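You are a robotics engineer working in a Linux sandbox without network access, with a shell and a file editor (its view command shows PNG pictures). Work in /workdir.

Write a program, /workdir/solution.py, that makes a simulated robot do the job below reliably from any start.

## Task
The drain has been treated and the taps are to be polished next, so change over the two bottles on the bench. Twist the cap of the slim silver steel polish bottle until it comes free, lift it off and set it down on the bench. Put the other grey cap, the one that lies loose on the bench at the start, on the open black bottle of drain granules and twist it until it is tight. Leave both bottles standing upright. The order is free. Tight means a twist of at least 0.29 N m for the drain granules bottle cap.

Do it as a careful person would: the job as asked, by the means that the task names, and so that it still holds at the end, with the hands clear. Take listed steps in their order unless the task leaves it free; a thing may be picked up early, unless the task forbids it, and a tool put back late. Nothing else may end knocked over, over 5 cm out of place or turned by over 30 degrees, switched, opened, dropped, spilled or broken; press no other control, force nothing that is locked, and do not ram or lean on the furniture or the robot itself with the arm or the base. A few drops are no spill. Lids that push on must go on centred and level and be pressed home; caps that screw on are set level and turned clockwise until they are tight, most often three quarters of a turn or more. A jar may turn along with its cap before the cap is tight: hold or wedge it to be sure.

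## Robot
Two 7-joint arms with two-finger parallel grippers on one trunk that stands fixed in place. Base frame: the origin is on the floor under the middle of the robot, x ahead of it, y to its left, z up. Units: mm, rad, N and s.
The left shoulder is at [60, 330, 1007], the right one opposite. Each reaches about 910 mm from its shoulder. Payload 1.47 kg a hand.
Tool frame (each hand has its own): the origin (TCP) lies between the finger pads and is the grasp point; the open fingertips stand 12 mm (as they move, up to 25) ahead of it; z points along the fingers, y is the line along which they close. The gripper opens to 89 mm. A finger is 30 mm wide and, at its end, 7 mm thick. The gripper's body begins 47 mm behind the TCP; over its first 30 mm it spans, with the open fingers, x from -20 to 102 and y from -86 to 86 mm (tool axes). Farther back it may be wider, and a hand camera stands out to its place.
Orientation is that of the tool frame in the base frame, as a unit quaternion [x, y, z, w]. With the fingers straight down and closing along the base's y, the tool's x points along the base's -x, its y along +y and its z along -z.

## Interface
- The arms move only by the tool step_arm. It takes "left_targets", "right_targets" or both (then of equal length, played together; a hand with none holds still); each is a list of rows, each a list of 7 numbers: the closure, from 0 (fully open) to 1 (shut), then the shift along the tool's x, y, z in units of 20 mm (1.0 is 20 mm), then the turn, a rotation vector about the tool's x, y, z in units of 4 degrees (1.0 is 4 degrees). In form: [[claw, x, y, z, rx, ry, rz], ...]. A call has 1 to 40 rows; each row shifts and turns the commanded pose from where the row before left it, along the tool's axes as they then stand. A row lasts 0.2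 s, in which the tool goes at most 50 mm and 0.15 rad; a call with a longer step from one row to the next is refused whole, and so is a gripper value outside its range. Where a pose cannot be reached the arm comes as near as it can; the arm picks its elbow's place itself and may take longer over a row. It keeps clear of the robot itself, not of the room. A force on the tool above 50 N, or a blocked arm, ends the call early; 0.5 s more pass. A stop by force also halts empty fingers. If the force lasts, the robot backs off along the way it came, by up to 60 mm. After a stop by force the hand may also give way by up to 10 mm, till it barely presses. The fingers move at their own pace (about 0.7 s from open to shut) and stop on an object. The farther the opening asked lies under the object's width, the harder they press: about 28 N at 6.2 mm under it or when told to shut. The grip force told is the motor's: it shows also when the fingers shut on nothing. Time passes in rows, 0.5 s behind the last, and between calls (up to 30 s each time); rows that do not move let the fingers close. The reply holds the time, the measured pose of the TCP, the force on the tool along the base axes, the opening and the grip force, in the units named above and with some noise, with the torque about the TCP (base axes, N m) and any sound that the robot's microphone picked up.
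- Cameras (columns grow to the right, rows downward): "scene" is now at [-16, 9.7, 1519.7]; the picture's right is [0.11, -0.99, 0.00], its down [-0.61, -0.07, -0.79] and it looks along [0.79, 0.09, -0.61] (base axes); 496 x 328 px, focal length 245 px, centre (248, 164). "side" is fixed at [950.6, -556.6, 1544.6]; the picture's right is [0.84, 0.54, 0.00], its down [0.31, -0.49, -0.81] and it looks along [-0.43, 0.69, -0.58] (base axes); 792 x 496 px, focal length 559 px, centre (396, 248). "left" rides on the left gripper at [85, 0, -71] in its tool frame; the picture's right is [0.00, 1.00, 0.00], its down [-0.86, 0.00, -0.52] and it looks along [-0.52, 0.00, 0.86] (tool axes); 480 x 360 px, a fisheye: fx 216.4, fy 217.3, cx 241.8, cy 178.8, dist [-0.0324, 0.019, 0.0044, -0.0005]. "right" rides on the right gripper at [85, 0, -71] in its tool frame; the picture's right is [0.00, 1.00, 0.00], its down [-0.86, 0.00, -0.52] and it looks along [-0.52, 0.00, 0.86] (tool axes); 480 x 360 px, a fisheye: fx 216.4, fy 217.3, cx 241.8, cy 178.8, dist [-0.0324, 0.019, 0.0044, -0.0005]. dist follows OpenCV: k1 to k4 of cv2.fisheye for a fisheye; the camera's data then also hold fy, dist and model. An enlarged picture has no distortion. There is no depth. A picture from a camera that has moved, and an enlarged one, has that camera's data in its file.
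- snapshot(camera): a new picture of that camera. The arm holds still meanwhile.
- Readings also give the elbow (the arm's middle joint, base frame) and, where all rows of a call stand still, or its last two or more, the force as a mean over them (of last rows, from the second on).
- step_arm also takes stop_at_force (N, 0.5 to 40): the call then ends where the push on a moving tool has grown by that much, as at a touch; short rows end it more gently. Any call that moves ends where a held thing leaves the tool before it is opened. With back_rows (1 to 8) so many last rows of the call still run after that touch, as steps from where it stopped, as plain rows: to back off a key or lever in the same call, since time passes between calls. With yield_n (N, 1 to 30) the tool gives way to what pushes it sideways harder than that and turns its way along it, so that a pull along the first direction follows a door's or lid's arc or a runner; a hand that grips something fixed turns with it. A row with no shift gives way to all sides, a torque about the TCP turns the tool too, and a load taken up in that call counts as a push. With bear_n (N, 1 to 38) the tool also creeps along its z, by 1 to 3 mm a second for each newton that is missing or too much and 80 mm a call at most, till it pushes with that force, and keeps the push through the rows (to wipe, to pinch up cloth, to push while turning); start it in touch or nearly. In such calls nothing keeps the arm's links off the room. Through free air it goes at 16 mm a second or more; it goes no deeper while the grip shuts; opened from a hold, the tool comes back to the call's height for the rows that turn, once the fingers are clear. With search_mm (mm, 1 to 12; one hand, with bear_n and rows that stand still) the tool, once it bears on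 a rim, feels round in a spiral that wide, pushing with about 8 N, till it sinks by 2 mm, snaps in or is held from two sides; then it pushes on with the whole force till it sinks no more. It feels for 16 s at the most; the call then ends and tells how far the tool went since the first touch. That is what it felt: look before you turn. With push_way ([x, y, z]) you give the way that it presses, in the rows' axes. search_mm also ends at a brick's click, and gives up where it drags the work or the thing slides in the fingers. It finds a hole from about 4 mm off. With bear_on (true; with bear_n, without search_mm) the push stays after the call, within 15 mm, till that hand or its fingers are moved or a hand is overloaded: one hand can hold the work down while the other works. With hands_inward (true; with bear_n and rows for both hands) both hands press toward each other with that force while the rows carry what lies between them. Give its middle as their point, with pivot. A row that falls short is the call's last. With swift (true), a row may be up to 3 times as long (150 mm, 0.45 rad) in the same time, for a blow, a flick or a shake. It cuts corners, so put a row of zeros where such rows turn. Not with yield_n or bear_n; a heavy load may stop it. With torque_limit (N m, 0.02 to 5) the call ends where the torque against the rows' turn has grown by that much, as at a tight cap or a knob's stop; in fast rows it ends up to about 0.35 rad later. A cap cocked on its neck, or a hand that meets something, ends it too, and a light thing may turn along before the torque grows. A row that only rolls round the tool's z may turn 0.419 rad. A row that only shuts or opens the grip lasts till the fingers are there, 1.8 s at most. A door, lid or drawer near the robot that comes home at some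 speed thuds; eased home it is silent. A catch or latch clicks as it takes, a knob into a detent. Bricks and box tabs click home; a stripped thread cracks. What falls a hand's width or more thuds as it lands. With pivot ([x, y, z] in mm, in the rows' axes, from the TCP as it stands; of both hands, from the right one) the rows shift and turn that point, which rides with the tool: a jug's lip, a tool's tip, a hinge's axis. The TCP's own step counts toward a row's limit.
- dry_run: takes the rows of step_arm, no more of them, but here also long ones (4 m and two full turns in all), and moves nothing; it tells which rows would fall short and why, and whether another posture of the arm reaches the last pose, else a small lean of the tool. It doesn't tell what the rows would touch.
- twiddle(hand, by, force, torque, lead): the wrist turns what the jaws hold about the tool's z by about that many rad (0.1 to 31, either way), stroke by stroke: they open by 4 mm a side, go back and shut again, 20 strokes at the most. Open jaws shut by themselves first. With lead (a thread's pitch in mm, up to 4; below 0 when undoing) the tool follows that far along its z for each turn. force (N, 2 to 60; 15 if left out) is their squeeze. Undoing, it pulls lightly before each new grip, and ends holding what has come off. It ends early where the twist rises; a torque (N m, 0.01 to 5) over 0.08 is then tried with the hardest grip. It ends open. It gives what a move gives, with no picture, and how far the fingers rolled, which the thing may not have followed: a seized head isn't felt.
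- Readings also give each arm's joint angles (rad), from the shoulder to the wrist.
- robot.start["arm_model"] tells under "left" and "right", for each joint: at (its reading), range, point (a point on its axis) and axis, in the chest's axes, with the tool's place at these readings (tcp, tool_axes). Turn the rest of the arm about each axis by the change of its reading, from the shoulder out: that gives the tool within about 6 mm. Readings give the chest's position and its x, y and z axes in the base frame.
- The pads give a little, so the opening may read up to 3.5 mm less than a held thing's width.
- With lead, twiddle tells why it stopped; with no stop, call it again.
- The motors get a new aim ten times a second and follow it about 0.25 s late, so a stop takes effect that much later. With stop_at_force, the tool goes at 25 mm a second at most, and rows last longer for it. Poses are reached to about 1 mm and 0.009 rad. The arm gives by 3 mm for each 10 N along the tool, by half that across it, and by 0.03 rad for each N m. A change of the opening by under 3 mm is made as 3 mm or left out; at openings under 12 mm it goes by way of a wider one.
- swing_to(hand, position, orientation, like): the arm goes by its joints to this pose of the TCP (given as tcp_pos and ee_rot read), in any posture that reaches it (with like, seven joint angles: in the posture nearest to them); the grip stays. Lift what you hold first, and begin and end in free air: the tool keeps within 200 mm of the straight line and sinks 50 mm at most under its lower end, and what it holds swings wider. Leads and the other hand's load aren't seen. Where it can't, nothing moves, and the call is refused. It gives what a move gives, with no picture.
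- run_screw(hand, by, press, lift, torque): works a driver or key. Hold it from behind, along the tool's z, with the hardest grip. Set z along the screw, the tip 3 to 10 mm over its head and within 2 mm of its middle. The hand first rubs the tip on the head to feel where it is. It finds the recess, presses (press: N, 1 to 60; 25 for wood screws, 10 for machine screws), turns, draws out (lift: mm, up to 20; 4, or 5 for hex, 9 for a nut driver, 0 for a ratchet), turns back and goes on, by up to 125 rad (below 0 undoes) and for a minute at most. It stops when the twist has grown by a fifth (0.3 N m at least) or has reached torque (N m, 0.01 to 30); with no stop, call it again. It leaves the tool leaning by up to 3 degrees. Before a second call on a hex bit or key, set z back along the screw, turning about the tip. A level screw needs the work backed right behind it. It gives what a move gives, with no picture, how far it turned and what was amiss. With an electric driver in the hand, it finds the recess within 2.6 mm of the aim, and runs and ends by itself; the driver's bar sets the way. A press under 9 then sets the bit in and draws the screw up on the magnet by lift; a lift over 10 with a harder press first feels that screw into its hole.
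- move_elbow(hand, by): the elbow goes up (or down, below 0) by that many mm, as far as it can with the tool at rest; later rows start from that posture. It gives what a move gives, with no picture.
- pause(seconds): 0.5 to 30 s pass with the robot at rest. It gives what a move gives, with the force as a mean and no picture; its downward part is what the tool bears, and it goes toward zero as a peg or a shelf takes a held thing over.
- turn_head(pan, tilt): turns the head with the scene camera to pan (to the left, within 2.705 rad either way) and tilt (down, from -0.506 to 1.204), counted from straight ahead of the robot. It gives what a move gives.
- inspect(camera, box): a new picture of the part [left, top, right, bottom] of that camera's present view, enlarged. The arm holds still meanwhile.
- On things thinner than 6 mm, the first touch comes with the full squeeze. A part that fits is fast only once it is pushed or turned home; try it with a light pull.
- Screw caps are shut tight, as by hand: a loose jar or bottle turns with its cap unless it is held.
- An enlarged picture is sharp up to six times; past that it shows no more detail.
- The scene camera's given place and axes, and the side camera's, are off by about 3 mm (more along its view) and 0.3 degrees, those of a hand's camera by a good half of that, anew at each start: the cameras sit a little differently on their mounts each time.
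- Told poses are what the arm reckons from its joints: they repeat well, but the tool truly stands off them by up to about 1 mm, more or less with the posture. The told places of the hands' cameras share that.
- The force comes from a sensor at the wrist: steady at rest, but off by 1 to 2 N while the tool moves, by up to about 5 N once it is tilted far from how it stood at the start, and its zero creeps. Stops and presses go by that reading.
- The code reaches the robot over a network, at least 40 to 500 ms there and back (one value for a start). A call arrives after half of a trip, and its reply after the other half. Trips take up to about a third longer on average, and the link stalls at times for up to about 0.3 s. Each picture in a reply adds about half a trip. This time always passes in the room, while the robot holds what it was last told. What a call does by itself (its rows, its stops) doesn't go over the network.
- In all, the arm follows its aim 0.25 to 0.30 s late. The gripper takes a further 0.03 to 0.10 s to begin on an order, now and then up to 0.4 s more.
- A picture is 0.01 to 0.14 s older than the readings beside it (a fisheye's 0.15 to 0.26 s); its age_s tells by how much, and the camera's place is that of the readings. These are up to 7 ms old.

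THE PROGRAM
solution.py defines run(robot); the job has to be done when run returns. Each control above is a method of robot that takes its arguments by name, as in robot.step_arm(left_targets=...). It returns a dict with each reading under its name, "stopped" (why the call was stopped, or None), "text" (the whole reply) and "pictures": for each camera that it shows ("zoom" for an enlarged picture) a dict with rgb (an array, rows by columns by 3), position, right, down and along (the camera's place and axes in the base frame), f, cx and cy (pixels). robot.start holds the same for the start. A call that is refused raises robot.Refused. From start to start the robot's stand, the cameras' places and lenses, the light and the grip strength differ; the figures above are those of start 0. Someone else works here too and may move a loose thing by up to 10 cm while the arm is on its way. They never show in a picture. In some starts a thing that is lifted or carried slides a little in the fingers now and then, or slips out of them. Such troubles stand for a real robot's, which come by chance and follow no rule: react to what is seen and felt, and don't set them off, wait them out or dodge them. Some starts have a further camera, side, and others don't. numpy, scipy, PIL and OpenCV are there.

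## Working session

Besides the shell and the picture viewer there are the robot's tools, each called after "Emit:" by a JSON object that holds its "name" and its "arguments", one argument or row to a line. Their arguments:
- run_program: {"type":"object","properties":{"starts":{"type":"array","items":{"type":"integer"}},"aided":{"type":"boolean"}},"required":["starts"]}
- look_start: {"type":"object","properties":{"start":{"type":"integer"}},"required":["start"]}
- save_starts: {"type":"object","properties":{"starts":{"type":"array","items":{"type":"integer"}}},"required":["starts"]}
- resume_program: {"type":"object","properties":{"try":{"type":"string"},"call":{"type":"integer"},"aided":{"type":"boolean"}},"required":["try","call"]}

Start 0 reads:
time: 0.0
left_tcp_pos: [348.3, 179.6, 1269.1]
left_ee_rot: [0.0, 1.0, 0.001, 0.0]
left_wrist_force: [0.0, 0.0, 0.0]
left_wrist_torque: [0.0, 0.0, 0.0]
left_opening: 88.7
left_gripper_force: 0.0
left_joint angles: [1.241, -0.339, -0.506, 1.414, -0.182, 2.021, -2.461]
left_elbow: [67.0, 389.0, 1299.0]
right_tcp_pos: [364.4, -142.8, 1218.6]
right_ee_rot: [0.0, 1.0, -0.001, -0.001]
right_wrist_force: [0.0, 0.0, 0.0]
right_wrist_torque: [0.0, 0.0, 0.0]
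right_opening: 88.7
right_gripper_force: 0.1
right_joint angles: [1.1, -0.309, -0.403, 1.587, -0.124, 1.84, -2.461]
right_elbow: [59.0, -378.2, 1301.1]
chest position: [-0.1, -0.0, 1007.1]
chest axes: [[1.0, -0.0002, 0.0], [0.0002, 1.0, 0.0], [0.0, 0.0, 1.0]]
head pan, tilt: [0.112, 0.658]
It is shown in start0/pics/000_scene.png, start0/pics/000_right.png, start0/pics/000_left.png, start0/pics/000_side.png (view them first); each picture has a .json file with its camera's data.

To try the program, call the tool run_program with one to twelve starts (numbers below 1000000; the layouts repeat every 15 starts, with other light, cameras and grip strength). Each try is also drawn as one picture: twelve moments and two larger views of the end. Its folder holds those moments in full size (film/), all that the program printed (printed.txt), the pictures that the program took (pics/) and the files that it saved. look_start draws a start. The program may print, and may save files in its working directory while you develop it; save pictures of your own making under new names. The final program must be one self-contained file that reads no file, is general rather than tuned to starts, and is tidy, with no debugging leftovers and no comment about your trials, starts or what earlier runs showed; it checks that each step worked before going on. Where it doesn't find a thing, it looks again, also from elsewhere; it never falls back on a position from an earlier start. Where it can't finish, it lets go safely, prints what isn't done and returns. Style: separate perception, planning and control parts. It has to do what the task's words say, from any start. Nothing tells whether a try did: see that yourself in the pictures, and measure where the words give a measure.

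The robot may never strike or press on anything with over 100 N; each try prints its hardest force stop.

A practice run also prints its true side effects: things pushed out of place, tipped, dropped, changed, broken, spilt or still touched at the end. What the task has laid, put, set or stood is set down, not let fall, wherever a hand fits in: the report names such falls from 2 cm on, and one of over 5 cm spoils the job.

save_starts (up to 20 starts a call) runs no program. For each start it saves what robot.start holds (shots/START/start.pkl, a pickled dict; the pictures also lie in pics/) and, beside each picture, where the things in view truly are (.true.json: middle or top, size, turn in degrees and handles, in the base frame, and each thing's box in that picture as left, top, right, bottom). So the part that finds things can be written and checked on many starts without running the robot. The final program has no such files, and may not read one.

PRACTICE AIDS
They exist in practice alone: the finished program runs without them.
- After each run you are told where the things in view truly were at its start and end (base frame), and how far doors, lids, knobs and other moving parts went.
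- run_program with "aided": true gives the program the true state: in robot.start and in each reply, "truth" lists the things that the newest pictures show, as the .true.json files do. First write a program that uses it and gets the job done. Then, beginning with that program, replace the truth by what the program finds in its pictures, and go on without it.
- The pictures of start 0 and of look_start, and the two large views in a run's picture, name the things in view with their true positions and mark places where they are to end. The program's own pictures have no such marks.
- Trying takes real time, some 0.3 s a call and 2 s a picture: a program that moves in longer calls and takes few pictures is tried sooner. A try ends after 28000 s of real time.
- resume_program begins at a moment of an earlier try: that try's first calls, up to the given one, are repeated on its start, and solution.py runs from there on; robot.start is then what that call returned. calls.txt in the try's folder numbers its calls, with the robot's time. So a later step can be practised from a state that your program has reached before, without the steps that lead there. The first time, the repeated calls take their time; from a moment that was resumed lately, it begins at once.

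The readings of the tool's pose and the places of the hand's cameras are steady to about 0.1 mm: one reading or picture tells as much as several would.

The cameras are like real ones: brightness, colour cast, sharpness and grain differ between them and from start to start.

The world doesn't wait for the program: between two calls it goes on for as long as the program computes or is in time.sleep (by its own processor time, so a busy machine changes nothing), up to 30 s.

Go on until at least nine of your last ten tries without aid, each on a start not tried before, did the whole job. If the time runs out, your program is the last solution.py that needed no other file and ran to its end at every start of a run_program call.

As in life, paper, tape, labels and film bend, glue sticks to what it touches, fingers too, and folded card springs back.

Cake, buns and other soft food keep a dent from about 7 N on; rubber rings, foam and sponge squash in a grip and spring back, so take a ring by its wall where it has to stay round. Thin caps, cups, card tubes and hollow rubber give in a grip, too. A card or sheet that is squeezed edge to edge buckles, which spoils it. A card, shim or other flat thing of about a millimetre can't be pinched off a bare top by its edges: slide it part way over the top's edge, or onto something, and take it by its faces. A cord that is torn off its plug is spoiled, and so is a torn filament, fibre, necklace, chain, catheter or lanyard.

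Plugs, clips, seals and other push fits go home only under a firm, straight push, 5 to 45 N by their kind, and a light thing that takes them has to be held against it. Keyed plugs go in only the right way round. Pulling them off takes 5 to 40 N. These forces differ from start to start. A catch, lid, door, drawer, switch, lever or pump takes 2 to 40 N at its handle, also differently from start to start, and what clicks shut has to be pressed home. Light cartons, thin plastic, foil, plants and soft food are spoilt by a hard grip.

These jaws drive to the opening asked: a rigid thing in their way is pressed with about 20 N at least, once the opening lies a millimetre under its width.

```bash
cd /workdir; ls -laR . | head -60; cat start0/pics/*.json; nproc; python3 -c "import numpy, scipy, cv2, sys; print(numpy.__version__, scipy.__version__, cv2.__version__, sys.version)"
```

```text
.:
total 16
drwxr-xr-x  4 agent agent 4096 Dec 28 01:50 .
drwxr-xr-x 22 root  root  4096 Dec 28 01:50 ..
drwxr-xr-x  2 agent agent 4096 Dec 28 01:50 pics
drwxr-xr-x  3 agent agent 4096 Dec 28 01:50 start0

./pics:
total 8
drwxr-xr-x 2 agent agent 4096 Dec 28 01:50 .
drwxr-xr-x 4 agent agent 4096 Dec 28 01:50 ..

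./start0:
total 12
drwxr-xr-x 3 agent agent 4096 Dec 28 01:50 .
drwxr-xr-x 4 agent agent 4096 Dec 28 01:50 ..
drwxr-xr-x 2 agent agent 4096 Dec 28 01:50 pics

./start0/pics:
total 1300
drwxr-xr-x 2 agent agent   4096 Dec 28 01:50 .
drwxr-xr-x 3 agent agent   4096 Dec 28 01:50 ..
-rw-r--r-- 1 agent agent    269 Jan  1  1970 000_left.json
-rw-r--r-- 1 agent agent 245603 Jan  1  1970 000_left.png
-rw-r--r-- 1 agent agent    269 Jan  1  1970 000_right.json
-rw-r--r-- 1 agent agent 187145 Jan  1  1970 000_right.png
-rw-r--r-- 1 agent agent    193 Jan  1  1970 000_scene.json
-rw-r--r-- 1 agent agent 226220 Jan  1  1970 000_scene.png
-rw-r--r-- 1 agent agent    194 Jan  1  1970 000_side.json
-rw-r--r-- 1 agent agent 639444 Jan  1  1970 000_side.png
{"position": [264.0, 180.0, 1339.5], "right": [0.0005, 1.0, 0.0022], "down": [0.8564, -0.0016, 0.5163], "along": [0.5163, 0.0016, -0.8564], "f": 216.4, "cx": 241.8, "cy": 178.8, "fy": 217.3, "dist": [-0.0324, 0.019, 0.0044, -0.0005], "model": "fisheye", "age_s": 0.231}{"position": [279.5, -142.6, 1288.2], "right": [0.0014, 1.0, -0.0015], "down": [0.8566, -0.0004, 0.516], "along": [0.516, -0.002, -0.8566], "f": 216.4, "cx": 241.8, "cy": 178.8, "fy": 217.3, "dist": [-0.0324, 0.019, 0.0044, -0.0005], "model": "fisheye", "age_s": 0.228}{"position": [-16.0, 9.7, 1519.7], "right": [0.1121, -0.9937, 0.0], "down": [-0.6082, -0.0686, -0.7908], "along": [0.7859, 0.0886, -0.612], "f": 244.9, "cx": 248.0, "cy": 164.0, "age_s": 0.044}{"position": [950.6, -556.6, 1544.6], "right": [0.8445, 0.5356, 0.0], "down": [0.313, -0.4936, -0.8114], "along": [-0.4346, 0.6852, -0.5845], "f": 559.3, "cx": 396.0, "cy": 248.0, "age_s": 0.05}2
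2.3.5 1.16.1 4.12.0 3.13.15 (main, Aug  5 2026, 12:25:43) [GCC 15.3.0]
```

View /workdir/start0/pics/000_scene.png

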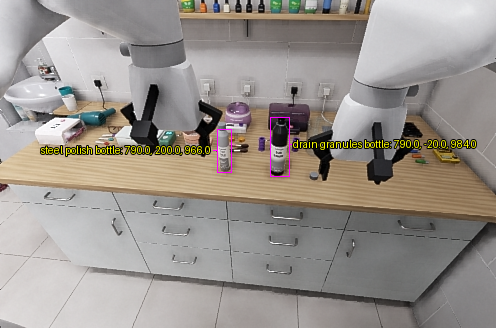

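View /workdir/start0/pics/000_right.png

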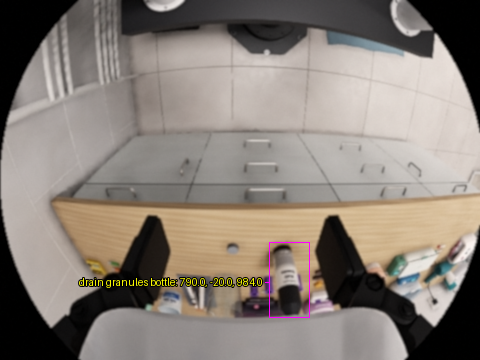

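View /workdir/start0/pics/000_left.png

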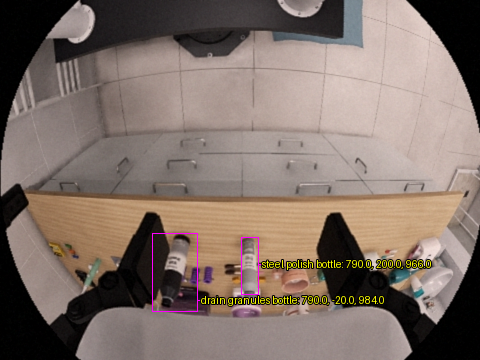

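View /workdir/start0/pics/000_side.png

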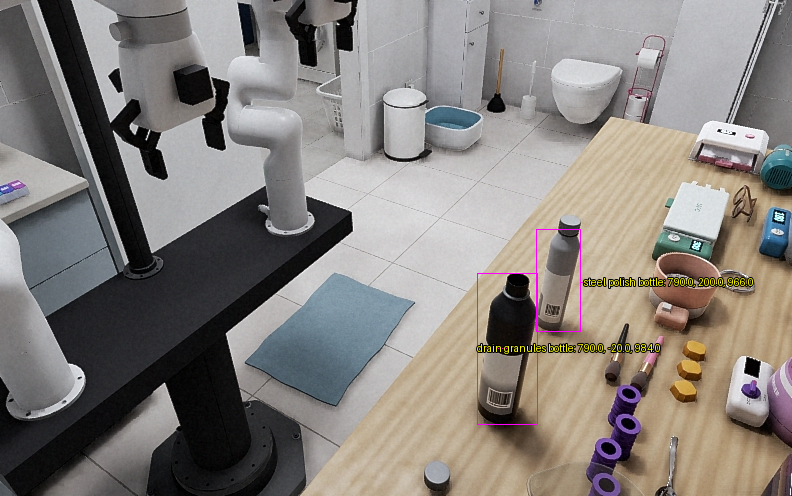

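Emit:
{"name": "save_starts", "arguments": {
  "starts": [0,1,2,3,4,5,6,7,8,9,10,11,12,13,14,15,16,17,18,19]
}}

```text
shots/0: start.pkl, pics/000_scene.true.json, pics/000_right.true.json, pics/000_left.true.json, pics/000_side.true.json
shots/1: start.pkl, pics/000_scene.true.json, pics/000_right.true.json, pics/000_left.true.json, pics/000_side.true.json
shots/2: start.pkl, pics/000_scene.true.json, pics/000_right.true.json, pics/000_left.true.json, pics/000_side.true.json
shots/3: start.pkl, pics/000_scene.true.json, pics/000_right.true.json, pics/000_left.true.json, pics/000_side.true.json
shots/4: start.pkl, pics/000_scene.true.json, pics/000_right.true.json, pics/000_left.true.json, pics/000_side.true.json
shots/5: start.pkl, pics/000_scene.true.json, pics/000_right.true.json, pics/000_left.true.json, pics/000_side.true.json
shots/6: start.pkl, pics/000_scene.true.json, pics/000_right.true.json, pics/000_left.true.json, pics/000_side.true.json
shots/7: start.pkl, pics/000_scene.true.json, pics/000_right.true.json, pics/000_left.true.json, pics/000_side.true.json
shots/8: start.pkl, pics/000_scene.true.json, pics/000_right.true.json, pics/000_left.true.json, pics/000_side.true.json
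shots/9: start.pkl, pics/000_scene.true.json, pics/000_right.true.json, pics/000_left.true.json, pics/000_side.true.json
shots/10: start.pkl, pics/000_scene.true.json, pics/000_right.true.json, pics/000_left.true.json, pics/000_side.true.json
shots/11: start.pkl, pics/000_scene.true.json, pics/000_right.true.json, pics/000_left.true.json, pics/000_side.true.json
shots/12: start.pkl, pics/000_scene.true.json, pics/000_right.true.json, pics/000_left.true.json, pics/000_side.true.json
shots/13: start.pkl, pics/000_scene.true.json, pics/000_right.true.json, pics/000_left.true.json, pics/000_side.true.json
shots/14: start.pkl, pics/000_scene.true.json, pics/000_right.true.json, pics/000_left.true.json, pics/000_side.true.json
shots/15: start.pkl, pics/000_scene.true.json, pics/000_right.true.json, pics/000_left.true.json, pics/000_side.true.json
shots/16: start.pkl, pics/000_scene.true.json, pics/000_right.true.json, pics/000_left.true.json, pics/000_side.true.json
shots/17: start.pkl, pics/000_scene.true.json, pics/000_right.true.json, pics/000_left.true.json, pics/000_side.true.json
shots/18: start.pkl, pics/000_scene.true.json, pics/000_right.true.json, pics/000_left.true.json, pics/000_side.true.json
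shots/19: start.pkl, pics/000_scene.true.json, pics/000_right.true.json, pics/000_left.true.json, pics/000_side.true.json
```

```bash
cd /workdir; ls shots/0 shots/0/pics; cat shots/0/pics/*.true.json; python3 -c "
import pickle,numpy as np
d=pickle.load(open('shots/0/start.pkl','rb'))
for k,v in d.items():
    if k=='pictures':
        for c,p in v.items(): print(c,{kk:(vv.shape if kk=='rgb' else vv) for kk,vv in p.items()})
    else: print(k,repr(v))
"
```

```text
shots/0:
pics
start.pkl

shots/0/pics:
000_left.json
000_left.png
000_left.true.json
000_right.json
000_right.png
000_right.true.json
000_scene.json
000_scene.png
000_scene.true.json
000_side.json
000_side.png
000_side.true.json
{"time_s": 0.0, "things": [{"name": "steel polish bottle", "centre": [790.0, 200.0, 966.0], "size": [46.0, 46.0, 213.0], "yaw": -90.0, "tilt": 0, "foot_top_z": [860.0, 1073.0], "box": [241, 237, 258, 294]}, {"name": "drain granules bottle", "centre": [790.0, -20.0, 984.0], "size": [60.0, 60.0, 248.0], "yaw": -90.0, "tilt": 0, "foot_top_z": [860.0, 1108.0], "box": [152, 233, 197, 311]}]}{"time_s": 0.0, "things": [{"name": "steel polish bottle", "centre": [790.0, 200.0, 966.0], "size": [46.0, 46.0, 213.0], "yaw": -90.0, "tilt": 0, "foot_top_z": [860.0, 1073.0]}, {"name": "drain granules bottle", "centre": [790.0, -20.0, 984.0], "size": [60.0, 60.0, 248.0], "yaw": -90.0, "tilt": 0, "foot_top_z": [860.0, 1108.0], "box": [269, 242, 309, 317]}]}{"time_s": 0.0, "things": [{"name": "steel polish bottle", "centre": [790.0, 200.0, 966.0], "size": [46.0, 46.0, 213.0], "yaw": -90.0, "tilt": 0, "foot_top_z": [860.0, 1073.0], "box": [217, 129, 231, 172]}, {"name": "drain granules bottle", "centre": [790.0, -20.0, 984.0], "size": [60.0, 60.0, 248.0], "yaw": -90.0, "tilt": 0, "foot_top_z": [860.0,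 1108.0], "box": [270, 117, 289, 176]}]}{"time_s": 0.0, "things": [{"name": "steel polish bottle", "centre": [790.0, 200.0, 966.0], "size": [46.0, 46.0, 213.0], "yaw": -90.0, "tilt": 0, "foot_top_z": [860.0, 1073.0], "box": [536, 229, 580, 331]}, {"name": "drain granules bottle", "centre": [790.0, -20.0, 984.0], "size": [60.0, 60.0, 248.0], "yaw": -90.0, "tilt": 0, "foot_top_z": [860.0, 1108.0], "box": [477, 273, 537, 424]}]}stopped None
text 'time: 0.0\nleft_tcp_pos: [348.3, 179.6, 1269.1]\nleft_ee_rot: [0.0, 1.0, 0.001, 0.0]\nleft_wrist_force: [0.0, 0.0, 0.0]\nleft_wrist_torque: [0.0, 0.0, 0.0]\nleft_opening: 88.7\nleft_gripper_force: 0.0\nleft_joint angles: [1.241, -0.339, -0.506, 1.414, -0.182, 2.021, -2.461]\nleft_elbow: [67.0, 389.0, 1299.0]\nright_tcp_pos: [364.4, -142.8, 1218.6]\nright_ee_rot: [0.0, 1.0, -0.001, -0.001]\nright_wrist_force: [0.0, 0.0, 0.0]\nright_wrist_torque: [0.0, 0.0, 0.0]\nright_opening: 88.7\nright_gripper_force: 0.1\nright_joint angles: [1.1, -0.309, -0.403, 1.587, -0.124, 1.84, -2.461]\nright_elbow: [59.0, -378.2, 1301.1]\nchest position: [-0.1, -0.0, 1007.1]\nchest axes: [[1.0, -0.0002, 0.0], [0.0002, 1.0, 0.0], [0.0, 0.0, 1.0]]\nhead pan, tilt: [0.112, 0.658]'
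time 0.0
left_tcp_pos [348.3, 179.6, 1269.1]
left_ee_rot [0.0, 1.0, 0.001, 0.0]
left_wrist_force [0.0, 0.0, 0.0]
left_wrist_torque [0.0, 0.0, 0.0]
left_opening 88.7
left_gripper_force 0.0
left_joint angles [1.241, -0.339, -0.506, 1.414, -0.182, 2.021, -2.461]
left_elbow [67.0, 389.0, 1299.0]
right_tcp_pos [364.4, -142.8, 1218.6]
right_ee_rot [0.0, 1.0, -0.001, -0.001]
right_wrist_force [0.0, 0.0, 0.0]
right_wrist_torque [0.0, 0.0, 0.0]
right_opening 88.7
right_gripper_force 0.1
right_joint angles [1.1, -0.309, -0.403, 1.587, -0.124, 1.84, -2.461]
right_elbow [59.0, -378.2, 1301.1]
chest position [-0.1, -0.0, 1007.1]
chest axes [[1.0, -0.0002, 0.0], [0.0002, 1.0, 0.0], [0.0, 0.0, 1.0]]
head pan, tilt [0.112, 0.658]
scene {'position': array([ -16. ,    9.7, 1519.7]), 'right': array([ 0.1121, -0.9937,  0.    ]), 'down': array([-0.6082, -0.0686, -0.7908]), 'along': array([ 0.7859,  0.0886, -0.612 ]), 'f': 244.9, 'cx': 248.0, 'cy': 164.0, 'age_s': 0.044, 'rgb': (328, 496, 3)}
right {'position': array([ 279.5, -142.6, 1288.2]), 'right': array([ 0.0014,  1.    , -0.0015]), 'down': array([ 8.566e-01, -4.000e-04,  5.160e-01]), 'along': array([ 0.516 , -0.002 , -0.8566]), 'f': 216.4, 'cx': 241.8, 'cy': 178.8, 'fy': 217.3, 'dist': array([-0.0324,  0.019 ,  0.0044, -0.0005]), 'model': 'fisheye', 'age_s': 0.228, 'rgb': (360, 480, 3)}
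left {'position': array([ 264. ,  180. , 1339.5]), 'right': array([5.0e-04, 1.0e+00, 2.2e-03]), 'down': array([ 0.8564, -0.0016,  0.5163]), 'along': array([ 0.5163,  0.0016, -0.8564]), 'f': 216.4, 'cx': 241.8, 'cy': 178.8, 'fy': 217.3, 'dist': array([-0.0324,  0.019 ,  0.0044, -0.0005]), 'model': 'fisheye', 'age_s': 0.231, 'rgb': (360, 480, 3)}
side {'position': array([ 950.6, -556.6, 1544.6]), 'right': array([0.8445, 0.5356, 0.    ]), 'down': array([ 0.313 , -0.4936, -0.8114]), 'along': array([-0.4346,  0.6852, -0.5845]), 'f': 559.3, 'cx': 396.0, 'cy': 248.0, 'age_s': 0.05, 'rgb': (496, 792, 3)}
arm_model {'left': {'at': [1.24041, -0.33859, -0.50597, 1.41407, -0.18099, 2.02161, -2.46109], 'range': [[-3.05433, 3.05433], [-2.02458, 2.05949], [-3.05433, 3.05433], [-0.05236, 3.15905], [-3.05433, 3.05433], [-1.65806, 3.10669], [-3.05433, 3.05433]], 'point': [[60.0, 330.0, 0.0], [60.0, 330.0, 0.0], [28.4, 422.1, 276.4], [66.5, 389.3, 291.6], [289.4, 226.9, 509.0], [289.4, 226.9, 509.0], [348.5, 179.4, 411.9]], 'axis': [[0.0, 0.0, -1.0], [0.9459, 0.3245, 0.0], [0.1078, -0.3142, -0.9432], [0.679, 0.7162, -0.161], [-0.7004, 0.5664, -0.4343], [0.6284, 0.7779, 0.0011], [0.0005, -0.0019, 1.0]], 'slides': [False, False, False, False, False, False, False], 'tcp': [348.4, 179.6, 262.1], 'tool_axes': [[-1.0, -0.001, 0.0005], [-0.001, 1.0, 0.0019], [-0.0005, 0.0019, -1.0]]}, 'right': {'at': [1.09903, -0.30875, -0.403, 1.58703, -0.12444, 1.83975, -2.46161], 'range': [[-3.05433, 3.05433], [-2.02458, 2.05949], [-3.05433, 3.05433], [-0.05236, 3.15905], [-3.05433, 3.05433], [-1.65806, 3.10669], [-3.05433, 3.05433]], 'point': [[60.0, -330.0, 0.0], [60.0, -330.0, 0.0], [19.5, -409.3, 279.1], [58.8, -377.7, 293.8], [305.8, -190.1, 458.4], [305.8, -190.1, 458.4], [364.8, -142.4, 361.3]], 'axis':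 [[0.0, 0.0, 1.0], [-0.8908, 0.4545, 0.0], [-0.1381, -0.2707, 0.9527], [-0.6496, 0.7509, 0.1192], [0.7498, 0.6067, 0.2641], [-0.6289, 0.7775, -0.0006], [-0.001, -0.0015, -1.0]], 'slides': [False, False, False, False, False, False, False], 'tcp': [364.7, -142.7, 211.5], 'tool_axes': [[-1.0, -0.0001, 0.001], [-0.0001, 1.0, -0.0015], [-0.001, -0.0015, -1.0]]}}
```

```bash
cd /workdir; python3 -c "
import pickle,numpy as np,json,glob
for s in range(20):
    d=pickle.load(open(f'shots/{s}/start.pkl','rb'))
    th={}
    for f in glob.glob(f'shots/{s}/pics/*.true.json'):
        for t in json.load(open(f))['things']: th[t['name']]=t
    print(s,list(d['pictures']),d['left_tcp_pos'],d['right_tcp_pos'],d['head pan, tilt'],d['chest position'],d['pictures']['scene']['position'],d['pictures']['scene']['f'],d['pictures']['scene']['rgb'].shape, d['pictures']['left']['f'], d['pictures']['left'].get('model'))
    for n,t in th.items(): print('    ',n,t['centre'],t['size'],t['yaw'],t['foot_top_z'])
"
python3 -c "
import cv2,numpy as np
for k in range(0,20,4):
  pass
ims=[cv2.imread(f'/workdir/shots/{s}/pics/000_scene.png') for s in range(20)]
print([i.shape for i in ims])
ims=[cv2.resize(i,(496,328)) for i in ims]
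for k in range(2):
  rows=[np.hstack(ims[k*9+r*3:k*9+r*3+3]) for r in range(3)]
  cv2.imwrite(f'/workdir/pics/m{k}.png',np.vstack(rows))
"
```

```text
0 ['scene', 'right', 'left', 'side'] [348.3, 179.6, 1269.1] [364.4, -142.8, 1218.6] [0.112, 0.658] [-0.1, -0.0, 1007.1] [ -16.     9.7 1519.7] 244.9 (328, 496, 3) 216.4 fisheye
     steel polish bottle [790.0, 200.0, 966.0] [46.0, 46.0, 213.0] -90.0 [860.0, 1073.0]
     drain granules bottle [790.0, -20.0, 984.0] [60.0, 60.0, 248.0] -90.0 [860.0, 1108.0]
1 ['scene', 'right', 'left', 'side'] [338.4, 196.0, 1275.6] [378.8, -99.7, 1218.9] [0.073, 0.677] [0.0, 0.1, 1007.2] [ -16.4    6.3 1518.1] 233.3 (328, 496, 3) 216.4 fisheye
     steel polish bottle [690.0, 200.0, 966.0] [46.0, 46.0, 213.0] -90.0 [860.0, 1073.0]
     drain granules bottle [690.0, -20.0, 984.0] [60.0, 60.0, 248.0] -90.0 [860.0, 1108.0]
     steel polish bottle cap [690.0, 200.0, 1067.0] [31.0, 31.0, 18.0] -90.0 [1058.0, 1076.0]
2 ['scene', 'right', 'left', 'side'] [338.7, 617.8, 1219.0] [292.4, -131.4, 1283.4] [0.253, 0.592] [0.0, 0.1, 1007.0] [ -16.2   22.2 1525.6] 253.6 (328, 496, 3) 216.4 fisheye
     steel polish bottle [740.0, 200.0, 966.0] [46.0, 46.0, 213.0] -90.0 [860.0, 1073.0]
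     drain granules bottle [740.0, -20.0, 984.0] [60.0, 60.0, 248.0] -90.0 [860.0, 1108.0]
3 ['scene', 'right', 'left', 'side'] [265.0, 540.3, 1263.3] [366.7, -137.3, 1218.9] [0.054, 0.696] [-0.0, -0.0, 1006.9] [ -17.     4.6 1516.6] 222.7 (328, 496, 3) 216.4 fisheye
     steel polish bottle [790.0, 200.0, 966.0] [46.0, 46.0, 213.0] -90.0 [860.0, 1073.0]
     drain granules bottle [790.0, -20.0, 984.0] [60.0, 60.0, 248.0] -90.0 [860.0, 1108.0]
4 ['scene', 'right', 'left', 'side'] [295.1, 122.9, 1312.1] [308.7, -86.1, 1261.9] [0.262, 0.525] [0.0, -0.1, 1006.9] [ -14.7   23.3 1531.5] 201.8 (328, 496, 3) 216.4 fisheye
     steel polish bottle [690.0, 200.0, 966.0] [46.0, 46.0, 213.0] -90.0 [860.0, 1073.0]
     drain granules bottle [690.0, -20.0, 984.0] [60.0, 60.0, 248.0] -90.0 [860.0, 1108.0]
5 ['scene', 'right', 'left', 'side'] [273.1, 166.7, 1294.1] [302.1, -107.9, 1264.9] [-0.113, 0.41] [0.0, -0.2, 1007.1] [ -10.1  -10.5 1542. ] 202.2 (328, 496, 3) 216.4 fisheye
     steel polish bottle [740.0, 200.0, 966.0] [46.0, 46.0, 213.0] -90.0 [860.0, 1073.0]
     drain granules bottle [740.0, -20.0, 984.0] [60.0, 60.0, 248.0] -90.0 [860.0, 1108.0]
6 ['scene', 'right', 'left', 'side'] [336.2, 200.8, 1218.9] [289.7, -137.1, 1277.1] [0.188, 0.59] [-0.1, 0.2, 1007.1] [ -14.9   16.7 1525.7] 243.3 (328, 496, 3) 216.4 fisheye
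     steel polish bottle [790.0, 200.0, 966.0] [46.0, 46.0, 213.0] -90.0 [860.0, 1073.0]
     drain granules bottle [790.0, -20.0, 984.0] [60.0, 60.0, 248.0] -90.0 [860.0, 1108.0]
7 ['scene', 'right', 'left', 'side'] [287.7, 141.2, 1311.8] [359.8, -155.4, 1219.1] [-0.131, 0.738] [-0.0, 0.1, 1006.9] [ -19.3  -10.9 1512.9] 240.8 (328, 496, 3) 216.4 fisheye
     steel polish bottle [690.0, 200.0, 966.0] [46.0, 46.0, 213.0] -90.0 [860.0, 1073.0]
     drain granules bottle [690.0, -20.0, 984.0] [60.0, 60.0, 248.0] -90.0 [860.0, 1108.0]
8 ['scene', 'right', 'left', 'side'] [264.5, 540.9, 1277.3] [293.5, -128.5, 1314.8] [0.086, 0.476] [-0.1, 0.0, 1007.0] [ -10.9    7.8 1535.8] 231.6 (328, 496, 3) 216.4 fisheye
     steel polish bottle [740.0, 200.0, 966.0] [46.0, 46.0, 213.0] -90.0 [860.0, 1073.0]
     drain granules bottle [740.0, -20.0, 984.0] [60.0, 60.0, 248.0] -90.0 [860.0, 1108.0]
9 ['scene', 'right', 'left', 'side'] [333.8, 205.0, 1269.9] [290.1, -136.3, 1315.6] [0.202, 0.719] [-0.0, -0.0, 1007.0] [ -19.5   17.  1514.6] 199.9 (328, 496, 3) 216.4 fisheye
     steel polish bottle [690.0, 200.0, 966.0] [46.0, 46.0, 213.0] -90.0 [860.0, 1073.0]
     drain granules bottle [690.0, -20.0, 984.0] [60.0, 60.0, 248.0] -90.0 [860.0, 1108.0]
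     steel polish bottle cap [690.0, 200.0, 1067.0] [31.0, 31.0, 18.0] -90.0 [1058.0, 1076.0]
10 ['scene', 'right', 'left', 'side'] [300.6, 112.7, 1302.4] [373.7, -116.5, 1219.1] [0.024, 0.747] [0.2, -0.1, 1007.0] [ -19.     2.1 1512.3] 211.5 (328, 496, 3) 216.4 fisheye
     steel polish bottle [740.0, 200.0, 966.0] [46.0, 46.0, 213.0] -90.0 [860.0, 1073.0]
     drain granules bottle [740.0, -20.0, 984.0] [60.0, 60.0, 248.0] -90.0 [860.0, 1108.0]
11 ['scene', 'right', 'left', 'side'] [342.9, 189.9, 1218.9] [298.3, -116.8, 1279.0] [-0.089, 0.691] [-0.1, -0.0, 1006.9] [ -17.1   -7.6 1516.9] 244.5 (328, 496, 3) 216.4 fisheye
     steel polish bottle [740.0, 200.0, 966.0] [46.0, 46.0, 213.0] -90.0 [860.0, 1073.0]
     drain granules bottle [740.0, -20.0, 984.0] [60.0, 60.0, 248.0] -90.0 [860.0, 1108.0]
     steel polish bottle cap [740.0, 200.0, 1067.0] [31.0, 31.0, 18.0] -90.0 [1058.0, 1076.0]
12 ['scene', 'right', 'left', 'side'] [348.4, 178.4, 1219.2] [310.1, -80.6, 1257.1] [0.241, 0.752] [0.2, 0.0, 1007.0] [ -21.6   19.7 1511.8] 243.0 (328, 496, 3) 216.4 fisheye
     steel polish bottle [740.0, 200.0, 966.0] [46.0, 46.0, 213.0] -90.0 [860.0, 1073.0]
     drain granules bottle [740.0, -20.0, 984.0] [60.0, 60.0, 248.0] -90.0 [860.0, 1108.0]
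     steel polish bottle cap [740.0, 200.0, 1067.0] [31.0, 31.0, 18.0] -90.0 [1058.0, 1076.0]
13 ['scene', 'right', 'left', 'side'] [300.2, 112.0, 1289.4] [291.9, -133.2, 1272.0] [0.236, 0.737] [0.0, -0.1, 1007.0] [ -20.8   19.4 1513.1] 203.9 (328, 496, 3) 216.4 fisheye
     steel polish bottle [740.0, 200.0, 966.0] [46.0, 46.0, 213.0] -90.0 [860.0, 1073.0]
     drain granules bottle [740.0, -20.0, 984.0] [60.0, 60.0, 248.0] -90.0 [860.0, 1108.0]
14 ['scene', 'right', 'left', 'side'] [338.2, 617.6, 1218.9] [288.1, -139.3, 1271.7] [0.152, 0.586] [-0.1, -0.1, 1007.0] [ -14.2   13.5 1525.9] 229.4 (328, 496, 3) 216.4 fisheye
     steel polish bottle [740.0, 200.0, 966.0] [46.0, 46.0, 213.0] -90.0 [860.0, 1073.0]
     drain granules bottle [740.0, -20.0, 984.0] [60.0, 60.0, 248.0] -90.0 [860.0, 1108.0]
15 ['scene', 'right', 'left', 'side'] [339.7, 194.2, 1269.7] [304.7, -100.6, 1259.4] [0.323, 0.569] [-0.0, -0.0, 1007.1] [ -17.4   28.4 1527.6] 190.8 (328, 496, 3) 216.4 fisheye
     steel polish bottle [790.0, 200.0, 966.0] [46.0, 46.0, 213.0] -90.0 [860.0, 1073.0]
     drain granules bottle [790.0, -20.0, 984.0] [60.0, 60.0, 248.0] -90.0 [860.0, 1108.0]
16 ['scene', 'right', 'left', 'side'] [337.0, 199.9, 1273.9] [307.8, -89.4, 1254.6] [-0.079, 0.845] [-0.1, 0.0, 1007.1] [ -23.8   -6.1 1504.3] 193.8 (328, 496, 3) 216.4 fisheye
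     steel polish bottle [690.0, 200.0, 966.0] [46.0, 46.0, 213.0] -90.0 [860.0, 1073.0]
     drain granules bottle [690.0, -20.0, 984.0] [60.0, 60.0, 248.0] -90.0 [860.0, 1108.0]
     steel polish bottle cap [690.0, 200.0, 1067.0] [31.0, 31.0, 18.0] -90.0 [1058.0, 1076.0]
17 ['scene', 'right', 'left', 'side'] [263.9, 541.1, 1265.5] [356.8, -160.8, 1256.9] [0.262, 0.517] [0.1, 0.1, 1007.1] [ -14.5   23.5 1532.3] 218.1 (328, 496, 3) 216.4 fisheye
     steel polish bottle [740.0, 200.0, 966.0] [46.0, 46.0, 213.0] -90.0 [860.0, 1073.0]
     drain granules bottle [740.0, -20.0, 984.0] [60.0, 60.0, 248.0] -90.0 [860.0, 1108.0]
18 ['scene', 'right', 'left', 'side'] [286.2, 143.3, 1309.5] [378.8, -99.8, 1219.1] [-0.237, 0.44] [0.2, -0.1, 1007.0] [ -12.5  -21.6 1539.3] 191.8 (328, 496, 3) 216.4 fisheye
     steel polish bottle [790.0, 200.0, 966.0] [46.0, 46.0, 213.0] -90.0 [860.0, 1073.0]
     drain granules bottle [790.0, -20.0, 984.0] [60.0, 60.0, 248.0] -90.0 [860.0, 1108.0]
19 ['scene', 'right', 'left', 'side'] [337.9, 619.0, 1218.3] [297.4, -118.7, 1269.6] [0.236, 0.77] [0.0, 0.1, 1007.0] [ -22.2   19.1 1510.4] 214.1 (328, 496, 3) 216.4 fisheye
     steel polish bottle [690.0, 200.0, 966.0] [46.0, 46.0, 213.0] -90.0 [860.0, 1073.0]
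     drain granules bottle [690.0, -20.0, 984.0] [60.0, 60.0, 248.0] -90.0 [860.0, 1108.0]
[(328, 496, 3), (328, 496, 3), (328, 496, 3), (328, 496, 3), (328, 496, 3), (328, 496, 3), (328, 496, 3), (328, 496, 3), (328, 496, 3), (328, 496, 3), (328, 496, 3), (328, 496, 3), (328, 496, 3), (328, 496, 3), (328, 496, 3), (328, 496, 3), (328, 496, 3), (328, 496, 3), (328, 496, 3), (328, 496, 3)]
```

View /workdir/pics/m0.png

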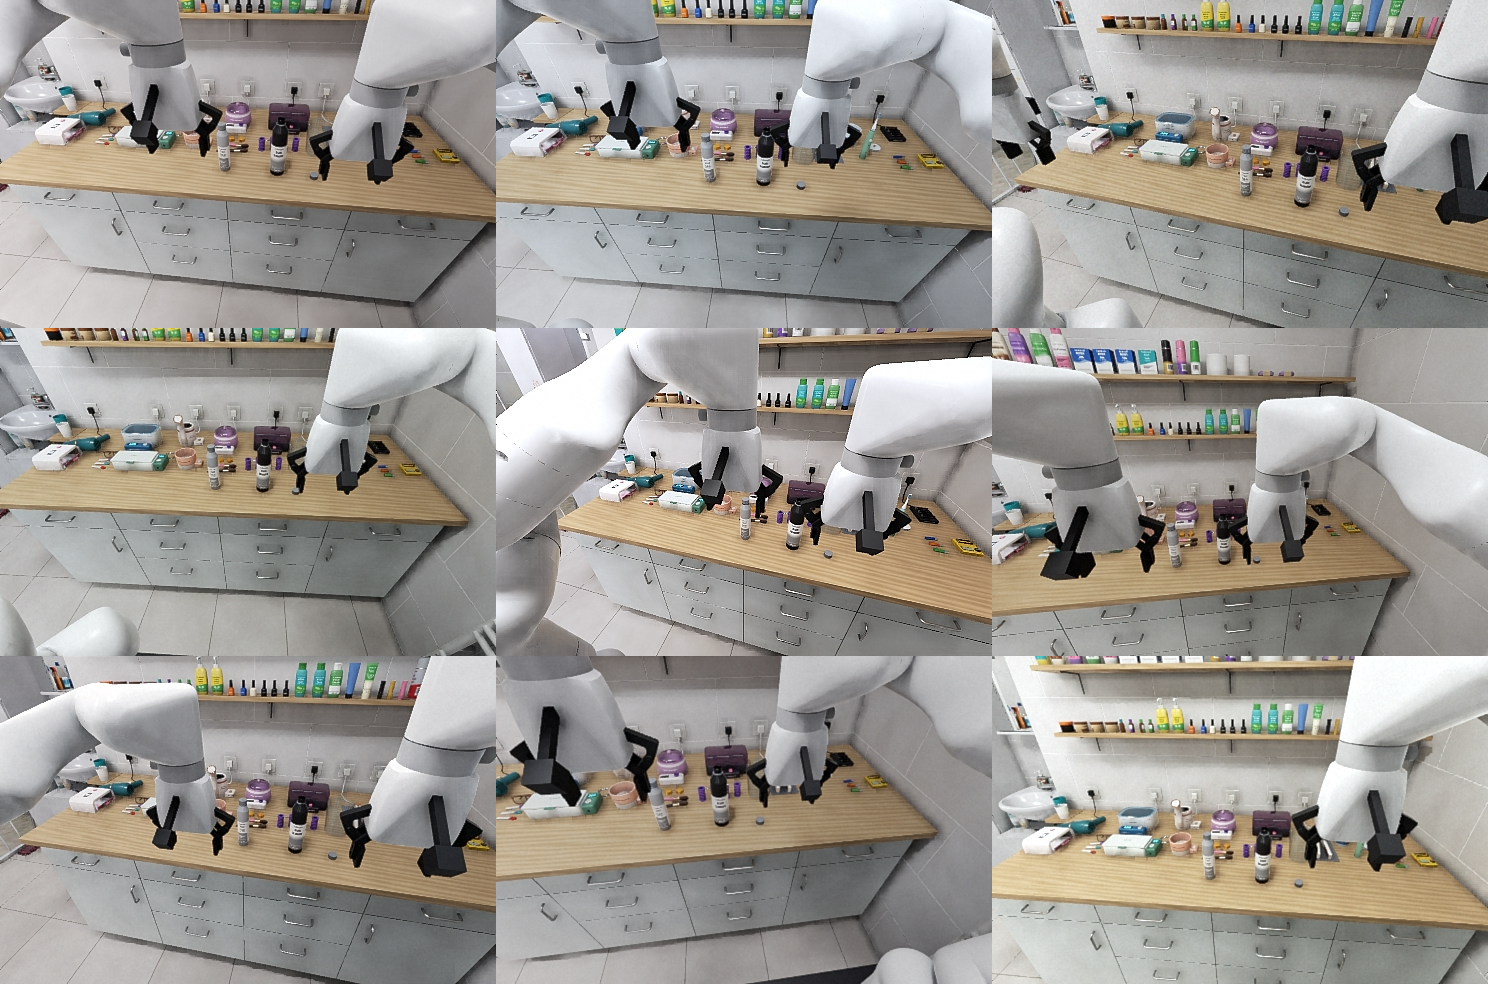

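View /workdir/pics/m1.png

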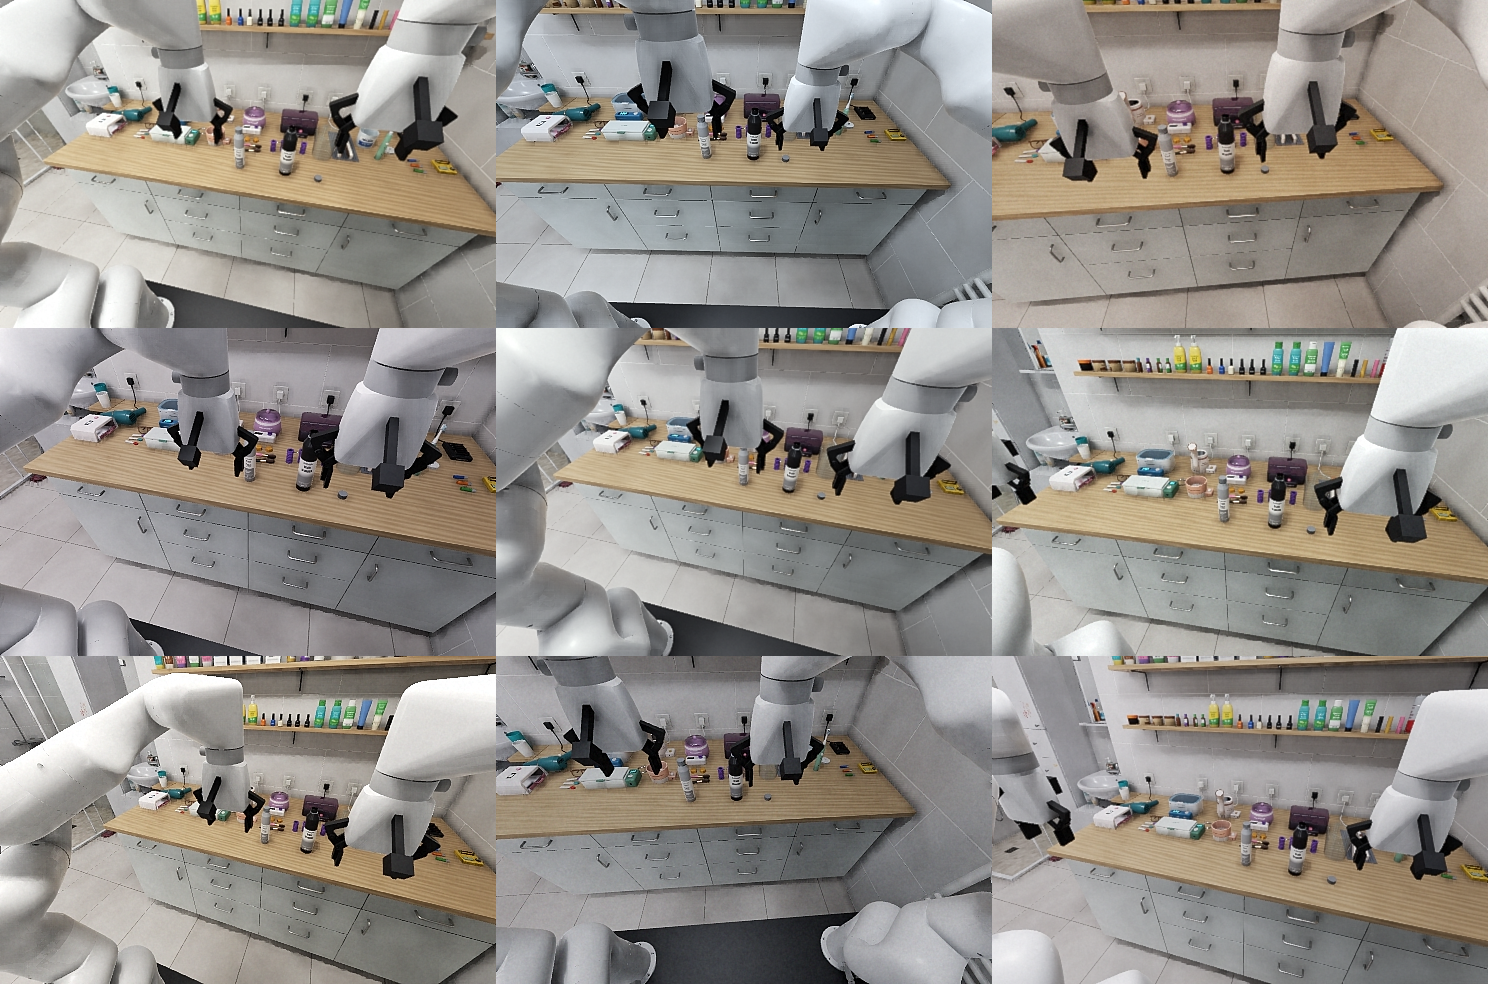

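```bash
cd /workdir; cat > solution.py <<'EOF'
import numpy as np, cv2
def run(robot):
    print(robot.start.get('truth'))
    r=robot.inspect(camera='scene', box=[205,110,335,196])
    print(r['text']); print({k:v for k,v in r['pictures']['zoom'].items() if k!='rgb'}, r['pictures']['zoom']['rgb'].shape)
    print(r.get('truth'))
    r=robot.inspect(camera='side', box=[460,200,620,310])
    print({k:v for k,v in r['pictures']['zoom'].items() if k!='rgb'}, r['pictures']['zoom']['rgb'].shape)
    r=robot.inspect(camera='side', box=[390,436,490,496])
    print(r.get('truth'))
    r=robot.inspect(camera='right', box=[200,220,330,320])
    print({k:v for k,v in r['pictures']['zoom'].items() if k!='rgb'}, r['pictures']['zoom']['rgb'].shape)
    print(r.get('truth'))
    r=robot.step_arm(right_targets=[[0,0,0,-0.5,0,0,0]]*2)
    print(r['text'], list(r), list(r['pictures']))
    r=robot.dry_run(right_targets=[[0,-10,0,0,0,0,0],[0,-10,0,0,0,0,0]])
    print(r)
    print([m for m in dir(robot) if not m.startswith('_')])
EOF
```

```text
(no output)
```

Emit:
{"name": "run_program", "arguments": {
  "starts": [0],
  "aided": true
}}

```text
start 0: the program ran to its end; ended at 3 s after 6 calls; force stops 0; side effects: none; picture: runs/002_start0/film.png
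truly, at the start (base frame, mm): steel polish bottle middle [790.0, 200.0, 966.0], turned -90.0 degrees; drain granules bottle middle [790.0, -20.0, 984.0], turned -90.0 degrees
truly, at the end (base frame, mm): steel polish bottle middle [790.0, 200.0, 966.0], turned -90.0 degrees; drain granules bottle middle [790.0, -20.0, 984.0], turned -90.0 degrees
tion': array([ 279.6, -142.6, 1288.2]), 'right': array([ 0.0012,  1.    , -0.0015]), 'down': array([ 8.566e-01, -2.000e-04,  5.160e-01]), 'along': array([ 0.516 , -0.002 , -0.8566]), 'f': 635.9, 'cx': 148.1, 'cy': -85.8, 'age_s': 0.229} (480, 480, 3)
[{'name': 'steel polish bottle', 'centre': [790.0, 200.0, 966.0], 'size': [46.0, 46.0, 213.0], 'yaw': -90.0, 'tilt': 0, 'foot_top_z': [860.0, 1073.0]}, {'name': 'drain granules bottle', 'centre': [790.0, -20.0, 984.0], 'size': [60.0, 60.0, 248.0], 'yaw': -90.0, 'tilt': 0, 'foot_top_z': [860.0, 1108.0]}]
time: 2.5
left_tcp_pos: [348.4, 179.6, 1269.1]
left_ee_rot: [0.0, 1.0, 0.001, 0.0]
left_wrist_force: [-0.1, 0.4, -0.1]
left_wrist_torque: [-0.05, -0.01, 0.0]
left_opening: 88.7
left_gripper_force: 0.1
left_joint angles: [1.241, -0.339, -0.506, 1.414, -0.182, 2.021, -2.461]
left_elbow: [67.0, 389.0, 1299.0]
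right_tcp_pos: [364.4, -142.2, 1238.6]
right_ee_rot: [0.0, 1.0, 0.0, 0.0]
right_wrist_force: [0.1, 0.0, 0.1]
right_wrist_torque: [0.0, 0.02, 0.0]
right_opening: 88.7
right_gripper_force: 0.1
right_joint angles: [1.098, -0.269, -0.408, 1.487, -0.112, 1.901, -2.475]
right_elbow: [64.1, -367.0, 1302.0]
right joints allow a turn about the tool's z of: [5.76, -0.698]
chest position: [-0.1, 0.1, 1007.1]
chest axes: [[1.0, 0.0, 0.0], [0.0, 1.0, -0.0001], [0.0, 0.0001, 1.0]]
head pan, tilt: [0.112, 0.658] ['stopped', 'text', 'time', 'left_tcp_pos', 'left_ee_rot', 'left_wrist_force', 'left_wrist_torque', 'left_opening', 'left_gripper_force', 'left_joint angles', 'left_elbow', 'right_tcp_pos', 'right_ee_rot', 'right_wrist_force', 'right_wrist_torque', 'right_opening', 'right_gripper_force', 'right_joint angles', 'right_elbow', "right joints allow a turn about the tool's z of", 'chest position', 'chest axes', 'head pan, tilt', 'truth', 'pictures'] []
{'stopped': None, 'text': 'right hand would fall short: row 1, 2 (row 1: the arm is stretched; short by 25.0 mm and 0.0 rad; no clear posture reaches the last pose from here)', 'right hand would fall short': 'row 1, 2 (row 1: the arm is stretched; short by 25.0 mm and 0.0 rad; no clear posture reaches the last pose from here)', 'truth': [{'name': 'steel polish bottle', 'centre': [790.0, 200.0, 966.0], 'size': [46.0, 46.0, 213.0], 'yaw': -90.0, 'tilt': 0, 'foot_top_z': [860.0, 1073.0]}, {'name': 'drain granules bottle', 'centre': [790.0, -20.0, 984.0], 'size': [60.0, 60.0, 248.0], 'yaw': -90.0, 'tilt': 0, 'foot_top_z': [860.0, 1108.0]}], 'pictures': {}}
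['Refused', 'start']
```

```bash
cd /workdir; ls -R runs/002_start0 | head -50; cat runs/002_start0/calls.txt; cut -c1-600 runs/002_start0/printed.txt | head -40
```

```text
runs/002_start0:
calls.txt
film
film.png
pics
printed.txt
solution.py

runs/002_start0/film:
00_0s.png
01_0s.png
02_0s.png
03_0s.png
04_0s.png
05_0s.png
06_3s.png
07_3s.png
08_3s.png
09_3s.png
10_3s.png
11_3s.png

runs/002_start0/pics:
000_left.json
000_left.png
000_right.json
000_right.png
000_scene.json
000_scene.png
000_side.json
000_side.png
001_zoom.json
001_zoom.png
002_zoom.json
002_zoom.png
003_zoom.json
003_zoom.png
004_zoom.json
004_zoom.png
1 0.2 s inspect
2 0.5 s inspect
3 0.9 s inspect
4 1.2 s inspect
5 2.5 s step_arm
6 2.8 s dry_run
[{'name': 'steel polish bottle', 'centre': [790.0, 200.0, 966.0], 'size': [46.0, 46.0, 213.0], 'yaw': -90.0, 'tilt': 0, 'foot_top_z': [860.0, 1073.0]}, {'name': 'drain granules bottle', 'centre': [790.0, -20.0, 984.0], 'size': [60.0, 60.0, 248.0], 'yaw': -90.0, 'tilt': 0, 'foot_top_z': [860.0, 1108.0]}]
3.81 times; it has an f, cx and cy of its own
{'position': array([ -16. ,    9.7, 1519.7]), 'right': array([ 0.1123, -0.9937,  0.    ]), 'down': array([-0.6081, -0.0687, -0.7908]), 'along': array([ 0.7858,  0.0888, -0.612 ]), 'f': 933.9, 'cx': 164.1, 'cy': 206.0, 'age_s': 0.047} (328, 496, 3)
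[{'name': 'steel polish bottle', 'centre': [790.0, 200.0, 966.0], 'size': [46.0, 46.0, 213.0], 'yaw': -90.0, 'tilt': 0, 'foot_top_z': [860.0, 1073.0]}, {'name': 'drain granules bottle', 'centre': [790.0, -20.0, 984.0], 'size': [60.0, 60.0, 248.0], 'yaw': -90.0, 'tilt': 0, 'foot_top_z': [860.0, 1108.0]}]
{'position': array([ 950.6, -556.6, 1544.6]), 'right': array([0.8445, 0.5356, 0.    ]), 'down': array([ 0.313 , -0.4936, -0.8114]), 'along': array([-0.4346,  0.6852, -0.5845]), 'f': 2521.7, 'cx': -253.3, 'cy': 216.4, 'age_s': 0.044} (496, 792, 3)
[{'name': 'steel polish bottle', 'centre': [790.0, 200.0, 966.0], 'size': [46.0, 46.0, 213.0], 'yaw': -90.0, 'tilt': 0, 'foot_top_z': [860.0, 1073.0]}, {'name': 'drain granules bottle', 'centre': [790.0, -20.0, 984.0], 'size': [60.0, 60.0, 248.0], 'yaw': -90.0, 'tilt': 0, 'foot_top_z': [860.0, 1108.0]}]
{'position': array([ 279.6, -142.6, 1288.2]), 'right': array([ 0.0012,  1.    , -0.0015]), 'down': array([ 8.566e-01, -2.000e-04,  5.160e-01]), 'along': array([ 0.516 , -0.002 , -0.8566]), 'f': 635.9, 'cx': 148.1, 'cy': -85.8, 'age_s': 0.229} (480, 480, 3)
[{'name': 'steel polish bottle', 'centre': [790.0, 200.0, 966.0], 'size': [46.0, 46.0, 213.0], 'yaw': -90.0, 'tilt': 0, 'foot_top_z': [860.0, 1073.0]}, {'name': 'drain granules bottle', 'centre': [790.0, -20.0, 984.0], 'size': [60.0, 60.0, 248.0], 'yaw': -90.0, 'tilt': 0, 'foot_top_z': [860.0, 1108.0]}]
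time: 2.5
left_tcp_pos: [348.4, 179.6, 1269.1]
left_ee_rot: [0.0, 1.0, 0.001, 0.0]
left_wrist_force: [-0.1, 0.4, -0.1]
left_wrist_torque: [-0.05, -0.01, 0.0]
left_opening: 88.7
left_gripper_force: 0.1
left_joint angles: [1.241, -0.339, -0.506, 1.414, -0.182, 2.021, -2.461]
left_elbow: [67.0, 389.0, 1299.0]
right_tcp_pos: [364.4, -142.2, 1238.6]
right_ee_rot: [0.0, 1.0, 0.0, 0.0]
right_wrist_force: [0.1, 0.0, 0.1]
right_wrist_torque: [0.0, 0.02, 0.0]
right_opening: 88.7
right_gripper_force: 0.1
right_joint angles: [1.098, -0.269, -0.408, 1.487, -0.112, 1.901, -2.475]
right_elbow: [64.1, -367.0, 1302.0]
right joints allow a turn about the tool's z of: [5.76, -0.698]
chest position: [-0.1, 0.1, 1007.1]
chest axes: [[1.0, 0.0, 0.0], [0.0, 1.0, -0.0001], [0.0, 0.0001, 1.0]]
head pan, tilt: [0.112, 0.658] ['stopped', 'text', 'time', 'left_tcp_pos', 'left_ee_rot', 'left_wrist_force', 'left_wrist_torque', 'left_opening', 'left_gripper_force', 'left_joint angles', 'left_elbow', 'right_tcp_pos', 'right_ee_rot', 'right_wrist_force', 'right_wrist_torque', 'right_opening', 'right_gripper_force', 'right_joint angles', 'right_elbow', "right joints allow a turn about the tool's z of", 'chest position', 'chest axes', 'head pan, tilt', 'truth', 'pictures'] []
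{'stopped': None, 'text': 'right hand would fall short: row 1, 2 (row 1: the arm is stretched; short by 25.0 mm and 0.0 rad; no clear posture reaches the last pose from here)', 'right hand would fall short': 'row 1, 2 (row 1: the arm is stretched; short by 25.0 mm and 0.0 rad; no clear posture reaches the last pose from here)', 'truth': [{'name': 'steel polish bottle', 'centre': [790.0, 200.0, 966.0], 'size': [46.0, 46.0, 213.0], 'yaw': -90.0, 'tilt': 0, 'foot_top_z': [860.0, 1073.0]}, {'name': 'drain granules bottle', 'centre': [790.0, -20.0, 984.0], 'size': [60.0, 60.0, 248.0], 'yaw': -90.0,
['Refused', 'start']
```

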